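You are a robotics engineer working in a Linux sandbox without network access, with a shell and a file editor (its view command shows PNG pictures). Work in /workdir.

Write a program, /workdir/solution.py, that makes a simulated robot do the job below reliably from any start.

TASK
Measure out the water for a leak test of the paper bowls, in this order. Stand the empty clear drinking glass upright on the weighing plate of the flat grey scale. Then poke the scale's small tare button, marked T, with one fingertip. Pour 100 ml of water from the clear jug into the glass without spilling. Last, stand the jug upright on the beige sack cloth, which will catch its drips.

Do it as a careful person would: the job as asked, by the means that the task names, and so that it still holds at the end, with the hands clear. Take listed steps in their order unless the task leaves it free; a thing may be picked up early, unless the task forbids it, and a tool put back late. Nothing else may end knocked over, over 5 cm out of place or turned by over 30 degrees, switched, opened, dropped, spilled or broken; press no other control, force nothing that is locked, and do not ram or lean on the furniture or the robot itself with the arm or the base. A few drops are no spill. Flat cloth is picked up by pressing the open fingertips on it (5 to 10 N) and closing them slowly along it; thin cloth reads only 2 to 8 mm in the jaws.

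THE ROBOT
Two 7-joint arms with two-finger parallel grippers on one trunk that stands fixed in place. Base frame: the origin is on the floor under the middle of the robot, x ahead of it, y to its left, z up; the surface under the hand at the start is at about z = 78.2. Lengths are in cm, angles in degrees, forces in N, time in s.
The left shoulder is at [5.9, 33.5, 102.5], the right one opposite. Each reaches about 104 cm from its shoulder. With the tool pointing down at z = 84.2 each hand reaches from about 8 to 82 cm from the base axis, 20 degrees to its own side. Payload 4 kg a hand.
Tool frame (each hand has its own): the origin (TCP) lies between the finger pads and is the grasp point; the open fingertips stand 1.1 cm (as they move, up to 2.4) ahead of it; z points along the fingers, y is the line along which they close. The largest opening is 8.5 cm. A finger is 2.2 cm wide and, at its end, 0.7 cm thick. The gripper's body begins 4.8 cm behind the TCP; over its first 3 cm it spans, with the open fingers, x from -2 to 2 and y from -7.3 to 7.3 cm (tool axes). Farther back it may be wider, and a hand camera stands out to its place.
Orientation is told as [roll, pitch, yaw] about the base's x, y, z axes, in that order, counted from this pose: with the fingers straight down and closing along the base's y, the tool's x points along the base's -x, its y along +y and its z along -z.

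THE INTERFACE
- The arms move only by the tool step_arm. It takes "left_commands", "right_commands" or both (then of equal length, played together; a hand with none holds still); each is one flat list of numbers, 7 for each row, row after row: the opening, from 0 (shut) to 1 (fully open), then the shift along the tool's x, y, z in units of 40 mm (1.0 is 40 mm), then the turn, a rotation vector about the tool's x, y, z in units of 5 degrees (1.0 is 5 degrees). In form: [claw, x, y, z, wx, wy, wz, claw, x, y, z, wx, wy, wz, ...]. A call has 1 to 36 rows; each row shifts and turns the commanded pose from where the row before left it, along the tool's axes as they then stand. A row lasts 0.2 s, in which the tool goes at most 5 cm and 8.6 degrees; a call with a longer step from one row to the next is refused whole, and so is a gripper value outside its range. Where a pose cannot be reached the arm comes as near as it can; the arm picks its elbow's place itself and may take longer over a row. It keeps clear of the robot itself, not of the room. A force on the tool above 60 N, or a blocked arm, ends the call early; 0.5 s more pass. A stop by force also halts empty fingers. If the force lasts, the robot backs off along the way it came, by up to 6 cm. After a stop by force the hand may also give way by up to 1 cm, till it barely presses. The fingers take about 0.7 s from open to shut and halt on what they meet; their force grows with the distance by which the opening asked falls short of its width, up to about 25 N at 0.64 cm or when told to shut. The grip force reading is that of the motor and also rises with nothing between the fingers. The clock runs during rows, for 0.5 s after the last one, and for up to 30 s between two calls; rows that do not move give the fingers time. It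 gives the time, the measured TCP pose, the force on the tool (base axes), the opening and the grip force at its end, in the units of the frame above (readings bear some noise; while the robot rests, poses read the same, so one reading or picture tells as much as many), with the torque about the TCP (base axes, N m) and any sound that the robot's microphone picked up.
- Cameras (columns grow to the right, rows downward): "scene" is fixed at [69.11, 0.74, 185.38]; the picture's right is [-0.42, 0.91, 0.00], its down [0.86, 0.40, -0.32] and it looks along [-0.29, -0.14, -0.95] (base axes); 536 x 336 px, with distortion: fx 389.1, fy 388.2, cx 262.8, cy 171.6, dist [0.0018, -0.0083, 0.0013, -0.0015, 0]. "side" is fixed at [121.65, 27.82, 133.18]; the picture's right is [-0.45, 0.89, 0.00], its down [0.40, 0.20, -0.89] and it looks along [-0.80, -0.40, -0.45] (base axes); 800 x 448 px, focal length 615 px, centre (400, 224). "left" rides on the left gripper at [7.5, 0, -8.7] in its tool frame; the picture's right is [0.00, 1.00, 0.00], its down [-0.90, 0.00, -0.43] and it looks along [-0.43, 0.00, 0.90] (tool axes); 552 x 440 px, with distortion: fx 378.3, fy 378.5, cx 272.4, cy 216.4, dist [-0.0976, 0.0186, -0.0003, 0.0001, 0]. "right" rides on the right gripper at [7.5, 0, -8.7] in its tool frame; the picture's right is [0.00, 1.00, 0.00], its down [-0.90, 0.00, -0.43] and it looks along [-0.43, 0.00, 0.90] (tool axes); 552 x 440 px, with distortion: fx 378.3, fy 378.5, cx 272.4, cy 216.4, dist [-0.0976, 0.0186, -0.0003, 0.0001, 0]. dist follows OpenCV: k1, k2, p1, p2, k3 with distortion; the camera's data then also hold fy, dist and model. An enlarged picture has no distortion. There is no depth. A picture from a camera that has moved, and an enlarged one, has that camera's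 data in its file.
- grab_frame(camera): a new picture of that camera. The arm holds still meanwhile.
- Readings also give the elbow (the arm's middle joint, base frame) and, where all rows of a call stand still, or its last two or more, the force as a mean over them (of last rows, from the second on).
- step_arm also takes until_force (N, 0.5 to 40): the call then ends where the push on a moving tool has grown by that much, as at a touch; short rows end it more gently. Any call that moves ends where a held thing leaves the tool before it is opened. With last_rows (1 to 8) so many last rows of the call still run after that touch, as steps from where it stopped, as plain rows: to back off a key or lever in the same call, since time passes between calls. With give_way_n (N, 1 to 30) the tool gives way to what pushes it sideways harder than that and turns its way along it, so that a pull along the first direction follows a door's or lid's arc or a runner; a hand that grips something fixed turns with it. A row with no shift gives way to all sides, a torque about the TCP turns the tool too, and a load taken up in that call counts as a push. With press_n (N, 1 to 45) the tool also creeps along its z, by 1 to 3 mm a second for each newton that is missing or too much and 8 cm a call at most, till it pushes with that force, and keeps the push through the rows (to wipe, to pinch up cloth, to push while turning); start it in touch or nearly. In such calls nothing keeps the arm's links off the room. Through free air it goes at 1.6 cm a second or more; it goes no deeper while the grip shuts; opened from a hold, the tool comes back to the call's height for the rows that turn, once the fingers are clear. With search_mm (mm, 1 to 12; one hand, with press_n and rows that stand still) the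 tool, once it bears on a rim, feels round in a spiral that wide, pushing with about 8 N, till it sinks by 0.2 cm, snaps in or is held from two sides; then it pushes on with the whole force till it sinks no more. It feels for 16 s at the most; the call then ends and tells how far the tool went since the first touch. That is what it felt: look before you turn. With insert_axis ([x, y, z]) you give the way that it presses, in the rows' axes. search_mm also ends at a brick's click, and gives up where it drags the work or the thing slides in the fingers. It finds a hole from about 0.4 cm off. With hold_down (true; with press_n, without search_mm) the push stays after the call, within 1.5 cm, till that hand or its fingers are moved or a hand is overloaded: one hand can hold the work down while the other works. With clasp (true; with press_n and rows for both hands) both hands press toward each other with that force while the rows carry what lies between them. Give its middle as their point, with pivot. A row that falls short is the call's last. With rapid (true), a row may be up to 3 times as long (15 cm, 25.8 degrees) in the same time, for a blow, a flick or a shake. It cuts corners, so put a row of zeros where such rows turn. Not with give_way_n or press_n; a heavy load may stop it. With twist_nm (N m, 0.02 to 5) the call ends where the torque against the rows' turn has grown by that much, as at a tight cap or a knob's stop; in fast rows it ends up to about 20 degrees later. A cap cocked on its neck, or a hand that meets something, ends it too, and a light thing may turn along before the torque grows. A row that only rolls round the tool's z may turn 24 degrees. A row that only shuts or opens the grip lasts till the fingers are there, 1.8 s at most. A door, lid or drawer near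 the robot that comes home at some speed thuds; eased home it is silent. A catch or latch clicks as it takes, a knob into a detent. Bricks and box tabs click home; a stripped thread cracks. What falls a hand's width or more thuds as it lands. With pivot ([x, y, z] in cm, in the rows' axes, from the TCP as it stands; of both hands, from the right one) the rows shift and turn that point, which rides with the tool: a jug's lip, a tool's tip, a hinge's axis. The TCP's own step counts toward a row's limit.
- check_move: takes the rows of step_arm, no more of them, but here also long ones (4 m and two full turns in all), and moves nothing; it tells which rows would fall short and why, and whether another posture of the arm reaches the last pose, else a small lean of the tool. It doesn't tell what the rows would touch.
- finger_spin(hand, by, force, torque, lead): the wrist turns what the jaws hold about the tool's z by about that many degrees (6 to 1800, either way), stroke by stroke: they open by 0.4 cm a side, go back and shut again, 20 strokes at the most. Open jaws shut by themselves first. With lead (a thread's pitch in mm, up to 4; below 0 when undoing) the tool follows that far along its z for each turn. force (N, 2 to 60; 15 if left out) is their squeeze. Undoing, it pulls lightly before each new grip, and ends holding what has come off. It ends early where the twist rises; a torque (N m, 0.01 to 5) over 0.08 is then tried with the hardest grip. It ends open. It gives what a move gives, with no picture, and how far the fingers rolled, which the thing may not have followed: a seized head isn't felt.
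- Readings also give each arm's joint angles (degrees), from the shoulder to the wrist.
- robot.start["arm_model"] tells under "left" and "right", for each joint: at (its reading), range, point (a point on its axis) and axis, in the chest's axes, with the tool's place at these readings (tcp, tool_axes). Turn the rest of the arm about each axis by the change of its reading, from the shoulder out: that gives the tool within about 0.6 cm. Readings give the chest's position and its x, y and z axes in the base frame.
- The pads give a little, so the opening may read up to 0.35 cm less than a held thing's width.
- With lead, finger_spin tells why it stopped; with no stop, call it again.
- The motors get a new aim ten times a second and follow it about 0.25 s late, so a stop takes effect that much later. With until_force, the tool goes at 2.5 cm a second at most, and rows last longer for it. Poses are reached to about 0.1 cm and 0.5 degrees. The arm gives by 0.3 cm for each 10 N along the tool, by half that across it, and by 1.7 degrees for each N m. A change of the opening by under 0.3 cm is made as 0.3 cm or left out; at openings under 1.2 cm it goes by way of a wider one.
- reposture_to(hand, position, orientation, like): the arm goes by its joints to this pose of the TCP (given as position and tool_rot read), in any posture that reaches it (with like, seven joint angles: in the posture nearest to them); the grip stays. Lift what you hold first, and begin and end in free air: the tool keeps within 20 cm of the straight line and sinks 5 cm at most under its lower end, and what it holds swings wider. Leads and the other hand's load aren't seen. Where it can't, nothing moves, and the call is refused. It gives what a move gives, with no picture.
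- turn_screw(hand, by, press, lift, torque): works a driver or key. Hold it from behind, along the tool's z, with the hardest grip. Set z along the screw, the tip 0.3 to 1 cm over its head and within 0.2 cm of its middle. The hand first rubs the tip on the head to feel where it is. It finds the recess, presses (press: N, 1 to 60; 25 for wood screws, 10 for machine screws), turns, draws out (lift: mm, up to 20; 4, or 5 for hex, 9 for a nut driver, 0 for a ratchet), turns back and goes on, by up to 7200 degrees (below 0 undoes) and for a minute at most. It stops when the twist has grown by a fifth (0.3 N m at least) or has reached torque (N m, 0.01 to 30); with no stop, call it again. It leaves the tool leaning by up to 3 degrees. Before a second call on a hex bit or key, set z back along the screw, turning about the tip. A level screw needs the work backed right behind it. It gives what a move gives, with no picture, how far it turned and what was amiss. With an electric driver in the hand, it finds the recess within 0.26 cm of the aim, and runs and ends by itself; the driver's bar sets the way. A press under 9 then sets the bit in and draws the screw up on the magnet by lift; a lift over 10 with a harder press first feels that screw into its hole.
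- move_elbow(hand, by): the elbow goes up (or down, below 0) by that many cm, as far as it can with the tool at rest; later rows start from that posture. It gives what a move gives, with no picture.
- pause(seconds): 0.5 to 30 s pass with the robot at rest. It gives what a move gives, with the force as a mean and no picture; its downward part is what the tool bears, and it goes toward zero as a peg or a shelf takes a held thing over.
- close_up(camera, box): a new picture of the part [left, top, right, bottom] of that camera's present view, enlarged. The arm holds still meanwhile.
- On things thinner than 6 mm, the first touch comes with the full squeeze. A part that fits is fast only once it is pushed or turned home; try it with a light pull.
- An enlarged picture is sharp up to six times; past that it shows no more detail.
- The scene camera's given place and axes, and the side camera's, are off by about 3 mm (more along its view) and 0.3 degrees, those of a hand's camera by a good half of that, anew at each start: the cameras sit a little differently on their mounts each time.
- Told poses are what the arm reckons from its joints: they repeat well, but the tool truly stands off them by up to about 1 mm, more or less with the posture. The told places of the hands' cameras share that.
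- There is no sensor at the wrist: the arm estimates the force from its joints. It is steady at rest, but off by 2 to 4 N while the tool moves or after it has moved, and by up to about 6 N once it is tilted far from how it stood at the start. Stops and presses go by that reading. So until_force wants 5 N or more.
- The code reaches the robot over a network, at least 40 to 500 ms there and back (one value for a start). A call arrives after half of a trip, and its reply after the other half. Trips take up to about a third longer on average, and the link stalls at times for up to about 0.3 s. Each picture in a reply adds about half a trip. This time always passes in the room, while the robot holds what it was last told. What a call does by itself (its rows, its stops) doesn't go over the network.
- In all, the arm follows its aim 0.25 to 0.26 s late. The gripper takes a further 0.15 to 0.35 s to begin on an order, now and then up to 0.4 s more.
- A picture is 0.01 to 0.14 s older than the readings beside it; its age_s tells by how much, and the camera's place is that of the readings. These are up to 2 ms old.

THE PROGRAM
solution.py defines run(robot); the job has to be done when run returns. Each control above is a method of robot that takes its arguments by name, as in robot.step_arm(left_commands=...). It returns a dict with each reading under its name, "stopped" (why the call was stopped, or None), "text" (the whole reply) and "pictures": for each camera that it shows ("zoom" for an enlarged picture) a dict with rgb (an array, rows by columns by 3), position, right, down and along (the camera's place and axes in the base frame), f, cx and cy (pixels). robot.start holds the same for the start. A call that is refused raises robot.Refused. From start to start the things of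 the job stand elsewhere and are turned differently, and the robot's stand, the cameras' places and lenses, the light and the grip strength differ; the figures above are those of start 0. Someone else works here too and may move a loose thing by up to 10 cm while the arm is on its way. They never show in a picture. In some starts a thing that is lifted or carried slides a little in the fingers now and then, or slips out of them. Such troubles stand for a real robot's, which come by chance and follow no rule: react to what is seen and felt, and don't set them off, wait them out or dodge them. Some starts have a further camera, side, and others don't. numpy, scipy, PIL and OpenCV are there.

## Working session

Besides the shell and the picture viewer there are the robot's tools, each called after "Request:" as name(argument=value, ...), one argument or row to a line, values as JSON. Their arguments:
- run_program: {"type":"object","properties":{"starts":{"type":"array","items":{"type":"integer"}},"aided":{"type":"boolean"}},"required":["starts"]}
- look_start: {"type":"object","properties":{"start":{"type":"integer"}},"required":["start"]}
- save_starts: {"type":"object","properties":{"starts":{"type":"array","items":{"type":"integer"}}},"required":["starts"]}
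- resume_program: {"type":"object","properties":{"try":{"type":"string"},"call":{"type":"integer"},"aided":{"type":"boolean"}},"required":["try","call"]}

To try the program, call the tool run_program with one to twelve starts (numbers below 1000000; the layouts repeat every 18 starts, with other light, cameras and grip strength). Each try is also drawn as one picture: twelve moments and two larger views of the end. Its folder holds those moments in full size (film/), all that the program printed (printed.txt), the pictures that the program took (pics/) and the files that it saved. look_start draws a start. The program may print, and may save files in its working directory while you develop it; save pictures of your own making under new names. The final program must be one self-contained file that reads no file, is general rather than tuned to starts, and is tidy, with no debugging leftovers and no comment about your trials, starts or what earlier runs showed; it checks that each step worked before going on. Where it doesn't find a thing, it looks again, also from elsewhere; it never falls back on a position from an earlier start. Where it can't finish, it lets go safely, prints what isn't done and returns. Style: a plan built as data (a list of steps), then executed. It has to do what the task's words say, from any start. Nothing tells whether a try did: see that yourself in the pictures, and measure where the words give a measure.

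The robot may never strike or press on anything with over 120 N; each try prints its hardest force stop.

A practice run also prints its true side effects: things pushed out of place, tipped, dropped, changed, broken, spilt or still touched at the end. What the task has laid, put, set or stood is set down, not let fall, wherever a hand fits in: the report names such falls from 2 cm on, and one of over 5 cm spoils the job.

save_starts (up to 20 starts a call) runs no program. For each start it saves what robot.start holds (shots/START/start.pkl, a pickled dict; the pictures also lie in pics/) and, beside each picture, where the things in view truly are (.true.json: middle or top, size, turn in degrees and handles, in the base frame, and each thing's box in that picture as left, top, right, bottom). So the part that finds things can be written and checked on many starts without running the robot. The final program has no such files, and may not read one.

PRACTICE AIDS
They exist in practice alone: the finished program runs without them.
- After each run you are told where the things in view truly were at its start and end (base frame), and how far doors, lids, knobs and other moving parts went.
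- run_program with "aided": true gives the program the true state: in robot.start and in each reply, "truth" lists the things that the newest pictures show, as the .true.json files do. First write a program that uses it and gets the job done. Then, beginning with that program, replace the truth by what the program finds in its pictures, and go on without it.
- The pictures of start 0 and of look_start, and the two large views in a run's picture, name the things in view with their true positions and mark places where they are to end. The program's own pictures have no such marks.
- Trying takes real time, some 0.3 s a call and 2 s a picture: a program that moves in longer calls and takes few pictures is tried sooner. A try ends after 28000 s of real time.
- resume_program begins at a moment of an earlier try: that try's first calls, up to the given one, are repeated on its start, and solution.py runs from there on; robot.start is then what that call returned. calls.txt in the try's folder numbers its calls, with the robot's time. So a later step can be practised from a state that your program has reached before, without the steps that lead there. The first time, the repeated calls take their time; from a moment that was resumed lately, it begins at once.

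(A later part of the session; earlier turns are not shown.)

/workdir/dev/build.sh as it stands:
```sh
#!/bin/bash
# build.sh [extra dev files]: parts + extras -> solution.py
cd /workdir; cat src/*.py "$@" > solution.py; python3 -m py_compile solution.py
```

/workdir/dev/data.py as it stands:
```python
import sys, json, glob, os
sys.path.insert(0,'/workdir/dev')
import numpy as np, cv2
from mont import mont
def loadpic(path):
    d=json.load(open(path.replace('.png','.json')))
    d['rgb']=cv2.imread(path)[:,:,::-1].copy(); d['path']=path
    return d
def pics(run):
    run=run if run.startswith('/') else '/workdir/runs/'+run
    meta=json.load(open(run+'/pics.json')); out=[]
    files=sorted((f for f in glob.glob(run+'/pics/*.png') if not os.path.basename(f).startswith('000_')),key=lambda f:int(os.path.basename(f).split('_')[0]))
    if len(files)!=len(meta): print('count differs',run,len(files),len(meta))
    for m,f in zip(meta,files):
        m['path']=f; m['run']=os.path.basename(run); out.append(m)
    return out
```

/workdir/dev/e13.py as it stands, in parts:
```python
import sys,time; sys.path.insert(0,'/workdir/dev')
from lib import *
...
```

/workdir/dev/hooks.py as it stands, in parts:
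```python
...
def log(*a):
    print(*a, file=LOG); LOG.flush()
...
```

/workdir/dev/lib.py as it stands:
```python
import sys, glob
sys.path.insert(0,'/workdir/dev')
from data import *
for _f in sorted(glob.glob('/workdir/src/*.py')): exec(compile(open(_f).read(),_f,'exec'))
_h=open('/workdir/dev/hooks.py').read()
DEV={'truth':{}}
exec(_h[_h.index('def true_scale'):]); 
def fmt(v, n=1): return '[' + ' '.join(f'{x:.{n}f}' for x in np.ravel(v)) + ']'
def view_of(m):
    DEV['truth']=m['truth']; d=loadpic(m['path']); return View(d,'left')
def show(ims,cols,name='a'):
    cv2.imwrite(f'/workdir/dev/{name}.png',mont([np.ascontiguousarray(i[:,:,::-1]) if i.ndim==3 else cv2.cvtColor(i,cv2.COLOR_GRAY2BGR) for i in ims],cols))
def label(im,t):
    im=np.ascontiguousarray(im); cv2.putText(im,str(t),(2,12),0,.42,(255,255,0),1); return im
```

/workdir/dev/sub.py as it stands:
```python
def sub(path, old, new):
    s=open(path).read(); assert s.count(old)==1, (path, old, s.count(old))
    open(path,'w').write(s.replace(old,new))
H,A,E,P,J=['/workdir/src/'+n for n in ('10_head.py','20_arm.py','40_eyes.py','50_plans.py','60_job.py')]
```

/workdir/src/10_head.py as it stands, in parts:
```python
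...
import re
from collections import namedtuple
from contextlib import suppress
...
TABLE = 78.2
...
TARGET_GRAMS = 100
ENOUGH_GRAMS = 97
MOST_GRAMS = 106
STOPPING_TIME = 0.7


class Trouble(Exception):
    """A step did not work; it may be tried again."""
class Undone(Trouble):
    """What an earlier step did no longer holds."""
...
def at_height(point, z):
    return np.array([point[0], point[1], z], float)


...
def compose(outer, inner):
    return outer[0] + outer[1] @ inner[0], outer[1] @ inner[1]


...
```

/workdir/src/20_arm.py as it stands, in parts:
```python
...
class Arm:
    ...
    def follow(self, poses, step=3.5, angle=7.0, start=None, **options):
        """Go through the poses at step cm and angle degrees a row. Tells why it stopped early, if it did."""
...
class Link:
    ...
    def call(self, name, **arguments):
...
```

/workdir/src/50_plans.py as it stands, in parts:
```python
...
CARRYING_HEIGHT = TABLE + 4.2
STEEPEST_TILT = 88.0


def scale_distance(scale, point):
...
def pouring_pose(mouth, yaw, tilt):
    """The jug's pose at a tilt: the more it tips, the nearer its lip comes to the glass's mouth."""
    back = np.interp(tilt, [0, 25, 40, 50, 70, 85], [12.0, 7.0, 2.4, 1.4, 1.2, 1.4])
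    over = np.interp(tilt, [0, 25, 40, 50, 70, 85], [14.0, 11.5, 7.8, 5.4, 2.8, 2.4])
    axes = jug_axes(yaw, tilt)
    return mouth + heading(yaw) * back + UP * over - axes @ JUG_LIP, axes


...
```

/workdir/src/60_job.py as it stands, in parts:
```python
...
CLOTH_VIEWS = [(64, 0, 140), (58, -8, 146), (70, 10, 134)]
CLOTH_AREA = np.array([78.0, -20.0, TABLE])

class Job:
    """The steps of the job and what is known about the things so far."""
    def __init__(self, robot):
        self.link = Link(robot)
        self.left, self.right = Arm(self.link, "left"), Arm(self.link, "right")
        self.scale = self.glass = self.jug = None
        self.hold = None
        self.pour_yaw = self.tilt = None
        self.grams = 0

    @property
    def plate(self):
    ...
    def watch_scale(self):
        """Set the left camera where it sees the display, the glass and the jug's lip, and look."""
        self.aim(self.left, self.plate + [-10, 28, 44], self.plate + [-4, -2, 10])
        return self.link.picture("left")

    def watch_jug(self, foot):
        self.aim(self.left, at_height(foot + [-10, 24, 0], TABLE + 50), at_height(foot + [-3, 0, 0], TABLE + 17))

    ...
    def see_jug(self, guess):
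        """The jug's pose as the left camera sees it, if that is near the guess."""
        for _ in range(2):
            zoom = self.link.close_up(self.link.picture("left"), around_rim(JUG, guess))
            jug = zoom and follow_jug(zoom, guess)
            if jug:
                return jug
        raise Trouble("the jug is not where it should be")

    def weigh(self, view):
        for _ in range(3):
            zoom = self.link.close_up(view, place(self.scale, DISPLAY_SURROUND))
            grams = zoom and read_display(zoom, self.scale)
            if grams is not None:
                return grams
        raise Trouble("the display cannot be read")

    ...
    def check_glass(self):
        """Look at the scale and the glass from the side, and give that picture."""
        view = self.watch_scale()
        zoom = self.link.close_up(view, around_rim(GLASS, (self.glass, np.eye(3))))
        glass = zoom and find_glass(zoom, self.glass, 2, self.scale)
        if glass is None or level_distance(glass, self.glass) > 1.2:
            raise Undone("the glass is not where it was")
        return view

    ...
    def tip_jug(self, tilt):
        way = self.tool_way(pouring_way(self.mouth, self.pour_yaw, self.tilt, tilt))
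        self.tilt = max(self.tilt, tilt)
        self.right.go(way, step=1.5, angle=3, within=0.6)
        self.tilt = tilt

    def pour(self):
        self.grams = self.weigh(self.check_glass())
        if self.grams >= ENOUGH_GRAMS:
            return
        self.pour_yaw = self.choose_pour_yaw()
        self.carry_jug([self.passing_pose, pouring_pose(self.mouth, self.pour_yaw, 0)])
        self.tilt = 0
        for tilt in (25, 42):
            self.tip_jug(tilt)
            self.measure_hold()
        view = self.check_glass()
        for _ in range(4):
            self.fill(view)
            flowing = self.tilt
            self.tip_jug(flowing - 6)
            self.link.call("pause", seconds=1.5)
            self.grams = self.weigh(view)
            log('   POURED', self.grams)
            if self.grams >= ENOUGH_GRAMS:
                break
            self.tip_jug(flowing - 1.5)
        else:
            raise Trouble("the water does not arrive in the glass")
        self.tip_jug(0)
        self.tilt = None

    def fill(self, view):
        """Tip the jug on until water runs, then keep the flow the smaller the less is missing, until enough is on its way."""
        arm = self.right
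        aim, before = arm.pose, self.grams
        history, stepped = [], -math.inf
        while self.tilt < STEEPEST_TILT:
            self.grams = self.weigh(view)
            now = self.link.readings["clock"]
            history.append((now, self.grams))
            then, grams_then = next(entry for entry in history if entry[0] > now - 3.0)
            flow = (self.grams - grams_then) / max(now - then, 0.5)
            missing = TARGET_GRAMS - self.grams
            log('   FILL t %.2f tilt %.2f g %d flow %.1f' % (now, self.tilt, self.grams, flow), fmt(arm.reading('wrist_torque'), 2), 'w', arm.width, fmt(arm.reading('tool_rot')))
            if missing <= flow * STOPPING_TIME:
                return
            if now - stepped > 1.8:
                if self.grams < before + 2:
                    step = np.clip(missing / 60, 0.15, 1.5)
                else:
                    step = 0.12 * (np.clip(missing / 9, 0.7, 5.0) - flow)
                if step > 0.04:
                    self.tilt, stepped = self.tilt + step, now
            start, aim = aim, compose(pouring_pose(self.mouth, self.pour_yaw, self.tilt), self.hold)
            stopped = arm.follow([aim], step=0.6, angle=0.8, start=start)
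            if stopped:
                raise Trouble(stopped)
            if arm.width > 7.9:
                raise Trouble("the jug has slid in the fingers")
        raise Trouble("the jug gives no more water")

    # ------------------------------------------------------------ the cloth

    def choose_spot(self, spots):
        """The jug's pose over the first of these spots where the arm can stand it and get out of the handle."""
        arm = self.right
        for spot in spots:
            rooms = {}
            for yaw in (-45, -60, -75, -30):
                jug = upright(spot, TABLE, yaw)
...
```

```bash
cd /workdir; cat > dev/pours.py <<'EOF'
import glob,re,sys
for run in sorted(sum((glob.glob(a) for a in sys.argv[1:]),[])):
    L=[l for l in open(run+'/log.txt') if l.startswith('   FILL') or 'POURED' in l]
    seq=[]
    for l in L:
        if 'FILL' in l:
            m=re.match(r'\s*FILL t (\S+) tilt (\S+) g (\S+) flow (\S+)',l); seq.append(tuple(map(float,m.groups())))
        else:
            f=int(l.split()[1]); t,ti,g,fl=seq[-1]
            last=max([s[0] for s in seq if s[1]!=ti] or [t])
            print(run[5:],'dt %.1f'%(t-seq[-2][0]),'since %.1f'%(t-last),'tilt',ti,[int(s[2]) for s in seq[-8:]],'->',f,'(%+d)'%(f-g)); seq=[]
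EOF
python3 dev/pours.py 'runs/02[1257]_*'
```

```text
021_start0 dt 1.4 since 11.1 tilt 71.21 [76, 85, 90, 94, 96, 97, 98, 99] -> 98 (-1)
021_start1 dt 1.4 since 7.0 tilt 71.3 [90, 91, 91, 92, 94, 95, 96, 98] -> 98 (+0)
021_start3 dt 1.7 since 13.4 tilt 71.29 [88, 90, 92, 94, 95, 97, 98, 100] -> 98 (-2)
021_start4 dt 2.0 since 8.1 tilt 71.3 [61, 67, 69, 71, 77, 86, 92, 98] -> 98 (+0)
021_start5 dt 1.4 since 11.2 tilt 71.55 [88, 90, 91, 93, 95, 96, 97, 99] -> 97 (-2)
021_start5 dt 1.4 since 1.4 tilt 70.8 [97, 97, 97, 97, 97, 97, 98, 99] -> 100 (+1)
021_start6 dt 1.3 since 11.4 tilt 71.05 [89, 91, 93, 94, 96, 97, 98, 99] -> 97 (-2)
021_start6 dt 1.3 since 1.3 tilt 70.6 [97, 97, 97, 97, 97, 97, 98, 99] -> 100 (+1)
022_start10 dt 1.3 since 12.7 tilt 71.71 [91, 93, 94, 95, 97, 98, 99, 100] -> 102 (+2)
022_start11 dt 1.3 since 6.5 tilt 71.77 [89, 89, 89, 89, 94, 97, 99, 101] -> 103 (+2)
022_start12 dt 1.3 since 10.8 tilt 71.22 [89, 91, 93, 94, 96, 98, 99, 100] -> 99 (-1)
022_start7 dt 1.0 since 1.0 tilt 71.17 [96, 97, 98, 99, 99, 100, 100, 101] -> 99 (-2)
022_start8 dt 1.4 since 11.9 tilt 71.43 [90, 92, 94, 95, 97, 98, 99, 100] -> 102 (+2)
022_start9 dt 0.9 since 2.7 tilt 71.68 [99, 99, 96, 96, 96, 97, 98, 100] -> 103 (+3)
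025_start10 dt 1.3 since 7.7 tilt 71.3 [94, 94, 94, 95, 96, 97, 98, 99] -> 101 (+2)
025_start13 dt 2.0 since 13.0 tilt 71.89 [79, 85, 90, 92, 94, 95, 97, 99] -> 98 (-1)
025_start14 dt 1.0 since 7.8 tilt 72.04 [91, 93, 94, 95, 96, 97, 98, 99] -> 100 (+1)
025_start15 dt 1.0 since 10.3 tilt 71.36 [88, 91, 93, 94, 96, 97, 98, 99] -> 98 (-1)
025_start16 dt 0.9 since 16.4 tilt 71.2 [93, 94, 95, 96, 97, 97, 98, 99] -> 97 (-2)
025_start16 dt 0.9 since 1.8 tilt 70.9 [98, 98, 98, 98, 98, 98, 98, 100] -> 104 (+4)
025_start17 dt 1.0 since 14.1 tilt 71.07 [93, 94, 95, 96, 97, 97, 98, 99] -> 96 (-3)
025_start17 dt 1.0 since 3.1 tilt 70.77 [97, 97, 97, 97, 97, 97, 98, 100] -> 101 (+1)
027_start200 dt 1.0 since 13.3 tilt 71.15 [93, 94, 96, 96, 97, 98, 99, 100] -> 99 (-1)
027_start201 dt 1.0 since 1.0 tilt 71.18 [95, 97, 97, 98, 98, 99, 99, 100] -> 101 (+1)
027_start202 dt 1.3 since 4.0 tilt 72.15 [96, 96, 96, 96, 96, 96, 98, 100] -> 104 (+4)
027_start204 dt 0.9 since 13.0 tilt 71.35 [95, 96, 97, 97, 98, 99, 99, 100] -> 98 (-2)
027_start205 dt 1.1 since 9.1 tilt 71.53 [87, 90, 92, 94, 95, 96, 98, 99] -> 102 (+3)
027_start206 dt 1.3 since 6.6 tilt 71.18 [97, 98, 95, 95, 97, 98, 99, 100] -> 100 (+0)
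027_start207 dt 1.1 since 14.3 tilt 71.22 [93, 94, 95, 96, 97, 98, 99, 100] -> 98 (-2)
```

```bash
cd /workdir; python3 - <<'EOF'
import sys; sys.path.insert(0,'/workdir/dev')
from sub import *
sub(H,"STOPPING_TIME = 0.7\n","STREAM_GRAMS = 2.7      # what the falling stream adds to the scale's reading\nSTOPPING_TIME = 0.9     # how long water still arrives after the last reading\n")
sub(H,"from collections import namedtuple","from collections import deque, namedtuple")
s=open(J).read()
a=s.index("        for _ in range(4):\n            self.fill(view)"); b=s.index("    # ------------------------------------------------------------ the cloth")
s=s[:a]+'''        for _ in range(4):
            self.fill(view)
            self.link.call("pause", seconds=1.5)
            self.grams = self.weigh(view)
            log('   POURED', self.grams)
            if self.grams >= ENOUGH_GRAMS:
                break
            self.tip_jug(self.tilt + CUT_OFF_TILT - 1.5)
        else:
            raise Trouble("the water does not arrive in the glass")
        self.tip_jug(0)
        self.tilt = None

    def fill(self, view):
        """Tip the jug on until water runs, keep the flow the smaller the less is missing, and cut it off in time."""
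        arm = self.right
        aim, before = arm.pose, self.grams
        history, stepped, enough = [], -math.inf, False
        while not enough:
            if self.tilt > STEEPEST_TILT:
                raise Trouble("the jug gives no more water")
            self.grams = self.weigh(view)
            now = self.link.readings["clock"]
            history.append((now, self.grams))
            then, grams_then = next(entry for entry in history if entry[0] > now - 3.0 or entry in history[-2:])
            flow = (self.grams - grams_then) / max(now - then, 0.5)
            missing = TARGET_GRAMS - self.grams - (flow * STOPPING_TIME - STREAM_GRAMS if flow > 0 else 0)
            log('   FILL t %.2f tilt %.2f g %d flow %.1f' % (now, self.tilt, self.grams, flow), 'w', arm.width)
            enough = missing <= (0.5 if flow > 0 else 1)
            if enough:
                self.tilt -= CUT_OFF_TILT
            elif now - stepped > 1.8:
                if self.grams < before + 2:
                    step = np.clip(missing / 60, 0.15, 1.5)
                else:
                    step = 0.12 * (np.clip(missing / 9, 1.2, 5.0) - flow)
                if step > 0.04:
                    self.tilt, stepped = self.tilt + step, now
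            start, aim = aim, compose(pouring_pose(self.mouth, self.pour_yaw, self.tilt), self.hold)
            stopped = arm.follow([aim], step=1.5, angle=2.1 if enough else 0.8, start=start)
            if stopped:
                raise Trouble(stopped)
            if arm.width > 7.9:
                raise Trouble("the jug has slid in the fingers")

'''+s[b:]
open(J,'w').write(s)
sub(P,"STEEPEST_TILT = 88.0\n","STEEPEST_TILT = 88.0\nCUT_OFF_TILT = 6.0\n")
sub(J,"CLOTH_AREA = np","VANTAGE_SHIFTS = np.array([(0, 0, 0), (-4, -5, 1), (4, 1, -1)])\nCLOTH_AREA = np")
sub(J,"        self.grams = 0\n","        self.grams = 0\n        self.vantages = deque(VANTAGE_SHIFTS)\n")
sub(J,"self.aim(self.left, self.plate + [-10, 28, 44], self.plate + [-4, -2, 10])","self.aim(self.left, self.plate + [-10, 28, 44] + self.vantages[0], self.plate + [-4, -2, 10])")
sub(J,"self.aim(self.left, at_height(foot + [-10, 24, 0], TABLE + 50), at_height(foot + [-3, 0, 0], TABLE + 17))","foot = at_height(foot, TABLE)\n        self.aim(self.left, foot + [-10, 24, 50] + self.vantages[0], foot + [-3, 0, 17])")
sub(J,'''        raise Trouble("the jug is not where it should be")''','''        self.vantages.rotate()
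        raise Trouble("the jug is not where it should be")''')
sub(J,'''        raise Trouble("the display cannot be read")''','''        self.vantages.rotate()
        raise Trouble("the display cannot be read")''')
sub(J,'''            raise Undone("the glass is not where it was")''','''            self.vantages.rotate()
            raise Undone("the glass is not where it was")''')
EOF
cat > dev/t.py <<'EOF'

_i2 = Job.__init__
def _i3(self, robot):
    _i2(self, robot); k = int(abs(robot.start['left_position'][0]) * 100) % 3; self.vantages.rotate(k); log('   VANTAGE', self.vantages[0])
Job.__init__ = _i3
EOF
dev/build.sh dev/hooks.py dev/spy.py dev/t.py
```

```text
(no output)
```

Request:
run_program(
  starts=[203,208,209,210,211,212],
  aided=true,
)

```text
start 203: the program ran to its end; ended at 243 s after 143 calls; force stops 0; side effects: none; picture: runs/028_start203/film.png
truly, at the start (base frame, cm): tumbler middle [44.8, 24.3, 82.8], turned 146.0 degrees; kitchen scale pan top [43.3, 5.0, 80.0], turned -90.0 degrees; kitchen scale tare button middle [32.9, -0.5, 80.1], slid to -0.0 (shut 0.0, open 0.2); water jug middle [45.5, -37.7, 88.7], turned 87.0 degrees; sack cloth middle [80.7, -20.9, 79.0], its own corners [[69.3, 10.0, 78.3], [54.2, -34.8, 78.5], [91.3, -52.5, 79.4], [107.5, -4.9, 78.8]], 94% lying open; kitchen scale middle [41.5, 5.0, 79.1], turned -90.0 degrees; paper offcut middle [61.3, 26.8, 78.7], turned -89.0 degrees; paper offcut middle [64.6, 24.4, 78.5], turned -86.0 degrees; paper offcut middle [60.2, 32.3, 78.5], turned -90.0 degrees; long paper trimming middle [63.6, 31.0, 79.2], its own corners [[56.8, 36.6, 79.0], [60.0, 32.0, 79.6], [71.0, 26.0, 78.5], [57.9, 37.5, 78.9]], 100% lying open; paper offcut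 middle [65.1, 28.7, 78.7], turned -90.0 degrees; paper offcut middle [62.4, 33.0, 78.7], turned -90.0 degrees; paper offcut middle [63.4, 32.4, 78.9], turned -89.0 degrees; paper offcut middle [62.0, 36.6, 80.9], turned -99.0 degrees; paper offcut middle [70.4, 31.3, 80.6], turned -90.0 degrees
truly, at the end (base frame, cm): tumbler middle [43.4, 4.5, 84.6], turned 147.0 degrees; kitchen scale pan top [43.3, 5.0, 80.0], turned -90.0 degrees; kitchen scale tare button middle [32.9, -0.5, 80.1], slid to -0.0 (shut 0.0, open 0.2); water jug middle [64.4, 1.2, 88.8], turned -5.0 degrees; sack cloth middle [80.5, -21.0, 78.9], its own corners [[69.7, 10.2, 79.0], [53.9, -35.7, 78.5], [91.4, -52.4, 79.8], [107.5, -5.0, 78.8]], 95% lying open; kitchen scale middle [41.5, 5.0, 79.1], turned -90.0 degrees
truly, parts that move: kitchen scale tare button slides from 0 (shut) to 2 (open) mm: -0 at the start, -0 to 1.9 on the way, -0 at the end
Trouble (pour 100 ml into the glass): the jug is not where it should be
Trouble (turn the jug's handle to the hand): the right arm finds no way
Trouble (turn the jug's handle to the hand): the right arm finds no way
Trouble (turn the jug's handle to the hand): the right arm finds no way
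Trouble (turn the jug's handle to the hand): the right arm finds no way
Trouble (turn the jug's handle to the hand): the right arm finds no way
Trouble (turn the jug's handle to the hand): the right arm finds no way
Trouble (turn the jug's handle to the hand): the right arm finds no way
Trouble (turn the jug's handle to the hand): the right arm finds no way
Not done: turn the jug's handle to the hand; take the jug by its handle; pour 100 ml into the glass; stand the jug on the cloth; clear the hands

start 208: the program ran to its end; ended at 319 s after 280 calls; force stops 0; side effects: none; picture: runs/028_start208/film.png
truly, at the start (base frame, cm): tumbler middle [34.0, 35.2, 82.8], turned -155.0 degrees; kitchen scale pan top [43.3, 10.0, 80.0], turned -90.0 degrees; kitchen scale tare button middle [32.9, 4.5, 80.1], slid to -0.0 (shut 0.0, open 0.2); water jug middle [46.6, -32.0, 88.7], turned 96.0 degrees; sack cloth middle [80.7, -15.9, 79.0], its own corners [[69.3, 15.0, 78.3], [54.2, -29.8, 78.5], [91.3, -47.5, 79.4], [107.5, 0.1, 78.8]], 94% lying open; kitchen scale middle [41.5, 10.0, 79.1], turned -90.0 degrees; paper offcut middle [61.3, 31.8, 78.7], turned -89.0 degrees; paper offcut middle [60.2, 37.3, 78.5], turned -90.0 degrees; paper offcut middle [64.6, 29.4, 78.5], turned -86.0 degrees; long paper trimming middle [63.6, 36.0, 79.2], its own corners [[56.8, 41.6, 79.0], [60.0, 37.0, 79.6], [71.0, 31.0, 78.5], [57.9, 42.5, 78.9]], 100% lying open; paper offcut middle [65.1, 33.7, 78.7], turned -90.0 degrees; paper offcut middle [62.4, 38.0, 78.7], turned -90.0 degrees; paper offcut middle [62.0, 41.6, 80.9], turned -99.0 degrees; paper offcut middle [63.4, 37.4, 78.9], turned -89.0 degrees
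truly, at the end (base frame, cm): tumbler middle [43.4, 9.9, 84.6], turned -154.0 degrees; kitchen scale pan top [43.3, 10.0, 80.0], turned -90.0 degrees; kitchen scale tare button middle [32.9, 4.5, 80.1], slid to -0.0 (shut 0.0, open 0.2); water jug middle [77.5, -15.8, 88.8], turned -59.0 degrees; sack cloth middle [80.4, -16.1, 78.8], its own corners [[69.3, 15.0, 78.3], [53.6, -31.2, 78.5], [91.3, -47.4, 79.5], [107.6, 0.1, 78.8]], 96% lying open; kitchen scale middle [41.5, 10.0, 79.1], turned -90.0 degrees
truly, parts that move: kitchen scale tare button slides from 0 (shut) to 2 (open) mm: -0 at the start, -0 to 1.9 on the way, -0 at the end
Done: the scale shows 105 g.

start 209: the program ran to its end; ended at 303 s after 222 calls; force stops 0; side effects: none; picture: runs/028_start209/film.png
truly, at the start (base frame, cm): tumbler middle [35.1, 44.2, 82.8], turned -56.0 degrees; kitchen scale pan top [38.3, 10.0, 80.0], turned -90.0 degrees; kitchen scale tare button middle [27.9, 4.5, 80.1], slid to -0.0 (shut 0.0, open 0.2); water jug middle [33.8, -25.2, 88.7], turned -3.0 degrees; sack cloth middle [75.7, -15.9, 79.0], its own corners [[64.3, 15.0, 78.3], [49.2, -29.8, 78.5], [86.3, -47.5, 79.4], [102.5, 0.1, 78.8]], 94% lying open; paper offcut middle [57.0, 41.6, 80.9], turned -99.0 degrees; paper offcut middle [55.2, 37.3, 78.5], turned -90.0 degrees; paper offcut middle [57.4, 38.0, 78.7], turned -90.0 degrees; long paper trimming middle [58.6, 36.0, 79.2], its own corners [[51.8, 41.6, 79.0], [55.0, 37.0, 79.6], [66.0, 31.0, 78.5], [52.9, 42.5, 78.9]], 100% lying open; paper offcut middle [56.3, 31.8, 78.7], turned -89.0 degrees; paper offcut middle [56.6, 42.9, 78.4], turned -90.0 degrees; paper offcut middle [58.4, 37.4, 78.9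], turned -89.0 degrees; paper offcut middle [60.1, 33.7, 78.7], turned -90.0 degrees; paper offcut middle [65.4, 36.3, 80.6], turned -90.0 degrees; paper offcut middle [59.6, 29.4, 78.5], turned -86.0 degrees; foil paper bowl middle [65.9, 46.2, 79.9], turned -60.0 degrees
truly, at the end (base frame, cm): tumbler middle [38.5, 10.0, 84.6], turned -52.0 degrees; kitchen scale pan top [38.3, 10.0, 80.0], turned -90.0 degrees; kitchen scale tare button middle [27.9, 4.5, 80.1], slid to -0.0 (shut 0.0, open 0.2); water jug middle [71.8, -15.7, 88.8], turned -45.0 degrees; sack cloth middle [75.4, -16.1, 78.8], its own corners [[64.3, 15.1, 78.3], [48.6, -31.1, 78.5], [86.3, -47.4, 79.5], [102.6, 0.1, 78.8]], 96% lying open; kitchen scale middle [36.5, 10.0, 79.1], turned -90.0 degrees
truly, parts that move: kitchen scale tare button slides from 0 (shut) to 2 (open) mm: -0 at the start, -0 to 2 on the way, -0 at the end
Done: the scale shows 100 g.

start 210: the program ran to its end; ended at 318 s after 254 calls; force stops 0; side effects: none; picture: runs/028_start210/film.png
truly, at the start (base frame, cm): tumbler middle [45.0, 27.0, 82.8], turned -159.0 degrees; kitchen scale pan top [38.3, 5.0, 80.0], turned -90.0 degrees; kitchen scale tare button middle [27.9, -0.5, 80.1], slid to -0.0 (shut 0.0, open 0.2); water jug middle [38.6, -20.0, 88.7], turned -136.0 degrees; sack cloth middle [75.7, -20.9, 79.0], its own corners [[64.3, 10.0, 78.3], [49.2, -34.8, 78.5], [86.3, -52.5, 79.4], [102.5, -4.9, 78.8]], 94% lying open; kitchen scale middle [36.5, 5.0, 79.1], turned -90.0 degrees
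truly, at the end (base frame, cm): tumbler middle [38.5, 5.0, 84.6], turned -158.0 degrees; kitchen scale pan top [38.3, 5.0, 80.0], turned -90.0 degrees; kitchen scale tare button middle [27.9, -0.5, 80.1], slid to -0.0 (shut 0.0, open 0.2); water jug middle [71.7, -19.7, 88.8], turned -43.0 degrees; sack cloth middle [75.4, -21.1, 78.8], its own corners [[64.3, 10.0, 78.3], [48.6, -36.2, 78.5], [86.3, -52.4, 79.6], [102.6, -4.9, 78.8]], 96% lying open; kitchen scale middle [36.5, 5.0, 79.1], turned -90.0 degrees
truly, parts that move: kitchen scale tare button slides from 0 (shut) to 2 (open) mm: -0 at the start, -0 to 2 on the way, -0 at the end
Done: the scale shows 100 g.

start 211: the program ran to its end; ended at 339 s after 267 calls; force stops 0; side effects: none; picture: runs/028_start211/film.png
truly, at the start (base frame, cm): tumbler middle [51.4, 27.9, 82.8], turned -114.0 degrees; kitchen scale pan top [48.3, 0.0, 80.0], turned -90.0 degrees; kitchen scale tare button middle [37.9, -5.5, 80.1], slid to -0.0 (shut 0.0, open 0.2); water jug middle [46.6, -29.7, 88.7], turned -127.0 degrees; sack cloth middle [85.7, -25.9, 79.0], its own corners [[74.3, 5.0, 78.3], [59.2, -39.9, 78.5], [96.3, -57.5, 79.4], [112.5, -9.9, 78.8]], 94% lying open; kitchen scale middle [46.5, 0.0, 79.1], turned -90.0 degrees
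truly, at the end (base frame, cm): tumbler middle [48.4, -0.2, 84.6], turned -113.0 degrees; kitchen scale pan top [48.3, 0.0, 80.0], turned -90.0 degrees; kitchen scale tare button middle [37.9, -5.5, 80.1], slid to -0.0 (shut 0.0, open 0.2); water jug middle [82.5, -20.2, 88.8], turned -73.0 degrees; sack cloth middle [85.4, -26.1, 78.8], its own corners [[74.4, 5.1, 78.3], [58.7, -41.2, 78.5], [96.3, -57.4, 79.6], [112.6, -10.0, 78.8]], 96% lying open; kitchen scale middle [46.5, 0.0, 79.1], turned -90.0 degrees
truly, parts that move: kitchen scale tare button slides from 0 (shut) to 2 (open) mm: -0 at the start, -0 to 2 on the way, -0 at the end
Done: the scale shows 101 g.

start 212: the program ran to its end; ended at 292 s after 276 calls; force stops 0; side effects: none; picture: runs/028_start212/film.png
truly, at the start (base frame, cm): tumbler middle [33.9, 28.7, 82.8], turned 33.0 degrees; kitchen scale pan top [43.3, 5.0, 80.0], turned -90.0 degrees; kitchen scale tare button middle [32.9, -0.5, 80.1], slid to -0.0 (shut 0.0, open 0.2); water jug middle [41.0, -40.6, 88.7], turned 163.0 degrees; sack cloth middle [80.7, -20.9, 79.0], its own corners [[69.3, 10.0, 78.3], [54.2, -34.8, 78.5], [91.3, -52.5, 79.4], [107.5, -4.9, 78.8]], 94% lying open; kitchen scale middle [41.5, 5.0, 79.1], turned -90.0 degrees
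truly, at the end (base frame, cm): tumbler middle [43.5, 4.8, 84.6], turned 33.0 degrees; kitchen scale pan top [43.3, 5.0, 80.0], turned -90.0 degrees; kitchen scale tare button middle [32.9, -0.5, 80.1], slid to -0.0 (shut 0.0, open 0.2); water jug middle [77.0, -19.8, 88.8], turned -58.0 degrees; sack cloth middle [80.4, -21.1, 78.8], its own corners [[69.3, 10.0, 78.3], [53.6, -36.2, 78.5], [91.3, -52.4, 79.5], [107.6, -4.9, 78.8]], 96% lying open; kitchen scale middle [41.5, 5.0, 79.1], turned -90.0 degrees
truly, parts that move: kitchen scale tare button slides from 0 (shut) to 2 (open) mm: -0 at the start, -0 to 2 on the way, -0 at the end
Done: the scale shows 100 g.
```

```bash
cd /workdir; grep -H VANTAGE runs/028_*/log.txt | cut -c6-; python3 dev/pours.py 'runs/028_*'; grep -n -B9 -A22 "not where it should" runs/028_start203/log.txt | cut -c1-175; python3 - <<'EOF'
import sys; sys.path.insert(0,'/workdir/dev')
from lib import *
ms=pics('/workdir/runs/028_start203')
w=[i for i,m in enumerate(ms) if 'pour>measure_hold' in m['who']]
show([cv2.resize(view_of(ms[i]).rgb,(440,350)) for i in w[:6]],3)
EOF
```

```text
028_start203/log.txt:   VANTAGE [-4 -5  1]
028_start208/log.txt:   VANTAGE [-4 -5  1]
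028_start209/log.txt:   VANTAGE [ 4  1 -1]
028_start210/log.txt:   VANTAGE [0 0 0]
028_start211/log.txt:   VANTAGE [ 4  1 -1]
028_start212/log.txt:   VANTAGE [ 4  1 -1]
028_start208 dt 1.1 since 3.1 tilt 71.42 [96, 95, 96, 97, 97, 97, 99, 102] -> 105 (+3)
028_start209 dt 1.5 since 1.5 tilt 71.23 [84, 90, 94, 97, 98, 100, 101, 99] -> 100 (+1)
028_start210 dt 1.2 since 2.5 tilt 70.9 [93, 95, 96, 98, 99, 99, 100, 102] -> 100 (-2)
028_start211 dt 1.3 since 1.3 tilt 71.72 [96, 97, 98, 99, 100, 100, 101, 102] -> 101 (-1)
028_start212 dt 0.9 since 0.9 tilt 71.56 [95, 96, 97, 99, 100, 100, 101, 102] -> 100 (-2)
115-83 check_move every row is in reach
116-84 step_arm pour>carry_jug>go r t175.0 [68.8 2.0 94.0] [-91 -0 180] F [-1.1 -1.0 -15.6] w 7.07 g 0.0 q [-5 74 -20 62 -78 76 43]  
117-85 step_arm pour>tip_jug>go r t178.3 [66.4 2.3 98.3] [-87 24 180] F [0.2 1.2 -15.9] w 7.07 g 0.0 q [-7 65 -22 72 -77 70 67]  
118-86 grab_frame left pour>measure_hold>see_jug
119-87 close_up left pour>measure_hold>see_jug
120-   EYE follow_jug NONE lip  guess [-0.26 0.43 0.18][-0.1 0.9 -2.8] truehold [0.01 -0.08 0.12][0.0 2.8 0.9] true [65.6 1.0 84.1] ypr [-6.0 -25.0 -0.9] strength=0.16 seen=0.
121-88 grab_frame left pour>measure_hold>see_jug
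122-89 close_up left pour>measure_hold>see_jug
123-   EYE follow_jug NONE lip  guess [-0.26 0.43 0.18][-0.1 0.9 -2.8] truehold [0.01 -0.08 0.12][0.0 2.8 0.9] true [65.6 1.0 84.1] ypr [-6.0 -25.0 -0.9] strength=0.16 seen=0.
124:   TROUBLE the jug is not where it should be
125-90 step_arm give_up_jug r t182.9 [68.8 2.0 94.4] [-91 1 180] F [-1.6 1.0 -14.6] w 7.07 g 0.1 q [-5 74 -20 61 -78 77 44]  
126-91 step_arm give_up_jug>put_jug_down r t186.3 [68.9 2.1 91.0] [-90 -1 180] F [1.5 -0.5 -1.1] w 7.07 g 0.1 q [-4 77 -19 59 -77 76 44]  
127-92 step_arm give_up_jug>put_jug_down>grip r t188.6 [68.8 2.1 90.8] [-90 -2 180] F [-0.4 0.9 -0.5] w 1.24 g 0.2 q [-4 77 -19 60 -77 76 43]  
128-93 step_arm give_up_jug>put_jug_down r t191.3 [68.7 -6.4 92.2] [-90 -1 180] F [-0.8 2.3 -1.5] w 1.24 g 0.0 q [-12 75 -18 61 -73 82 42]  
129-94 step_arm give_up_jug>put_jug_down>rise r t193.1 [68.8 -6.4 113.0] [-89 -2 180] F [-0.9 1.6 -0.7] w 1.24 g 0.0 q [-12 56 -20 60 -74 84 23]  
130-95 step_arm give_up_jug>put_jug_down>grip r t195.0 [68.8 -6.4 113.0] [-89 -2 180] F [-1.1 1.5 -0.6] w 8.51 g 0.1 q [-12 56 -20 60 -74 84 23]  
131-96 reposture_to aim>begin>swing l t198.6 [32.3 23.9 116.9] [32 -2 -125] F [-2.6 0.6 -2.9] w 8.51 g 0.1 q [-11 -25 -2 111 -25 73 -44]  
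132-97 grab_frame left turn_jug>watch_scale
133-98 reposture_to aim>begin>swing r t204.4 [53.2 2.0 123.9] [0 25 -180] F [-0.8 1.0 -0.4] w 8.51 g 0.0 q [47 28 3 39 16 94 -40]  
134-99 grab_frame right turn_jug>look_for_jug>search
135-   EYE find_jug [0.27 0.42 -0.09][1.0 -0.0 0.6] true [62.2 1.2 78.3] ypr [-4.8 0.0 -1.0] strength=0.37 seen=0.99
136-100 close_up right look_for_jug>search>find_jug_closely
137-   EYE find_jug [0.24 0.40 -0.09][1.0 -0.0 0.3] true [62.2 1.2 78.3] ypr [-4.8 0.0 -1.0] strength=0.39 seen=0.99
138-   TROUBLE the right arm finds no way
139-101 step_arm leave_wall>grip r t207.3 [53.2 2.0 123.9] [0 25 -180] F [-0.8 1.3 -0.6] w 8.51 g 0.0 q [47 28 3 39 16 94 -40]  
140-102 step_arm aim>begin>swing l t208.4 [32.3 23.8 116.9] [33 -2 -125] F [-0.9 1.7 -1.3] w 8.51 g 0.1 q [-11 -26 -2 111 -26 72 -44]  
141-103 grab_frame left turn_jug>watch_scale
142-104 step_arm aim>begin>swing r t209.6 [53.5 1.6 123.9] [-0 26 180] F [-1.9 1.0 -0.4] w 8.51 g 0.1 q [46 28 3 40 16 93 -41]  
143-105 grab_frame right turn_jug>look_for_jug>search
144-   EYE find_jug [0.26 0.40 -0.09][1.0 -0.0 0.1] true [62.2 1.2 78.3] ypr [-4.8 0.0 -1.0] strength=0.36 seen=0.98
145-106 close_up right look_for_jug>search>find_jug_closely
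146-   EYE find_jug [0.25 0.41 -0.09][1.0 -0.0 0.3] true [62.2 1.2 78.3] ypr [-4.8 0.0 -1.0] strength=0.39 seen=0.98
```

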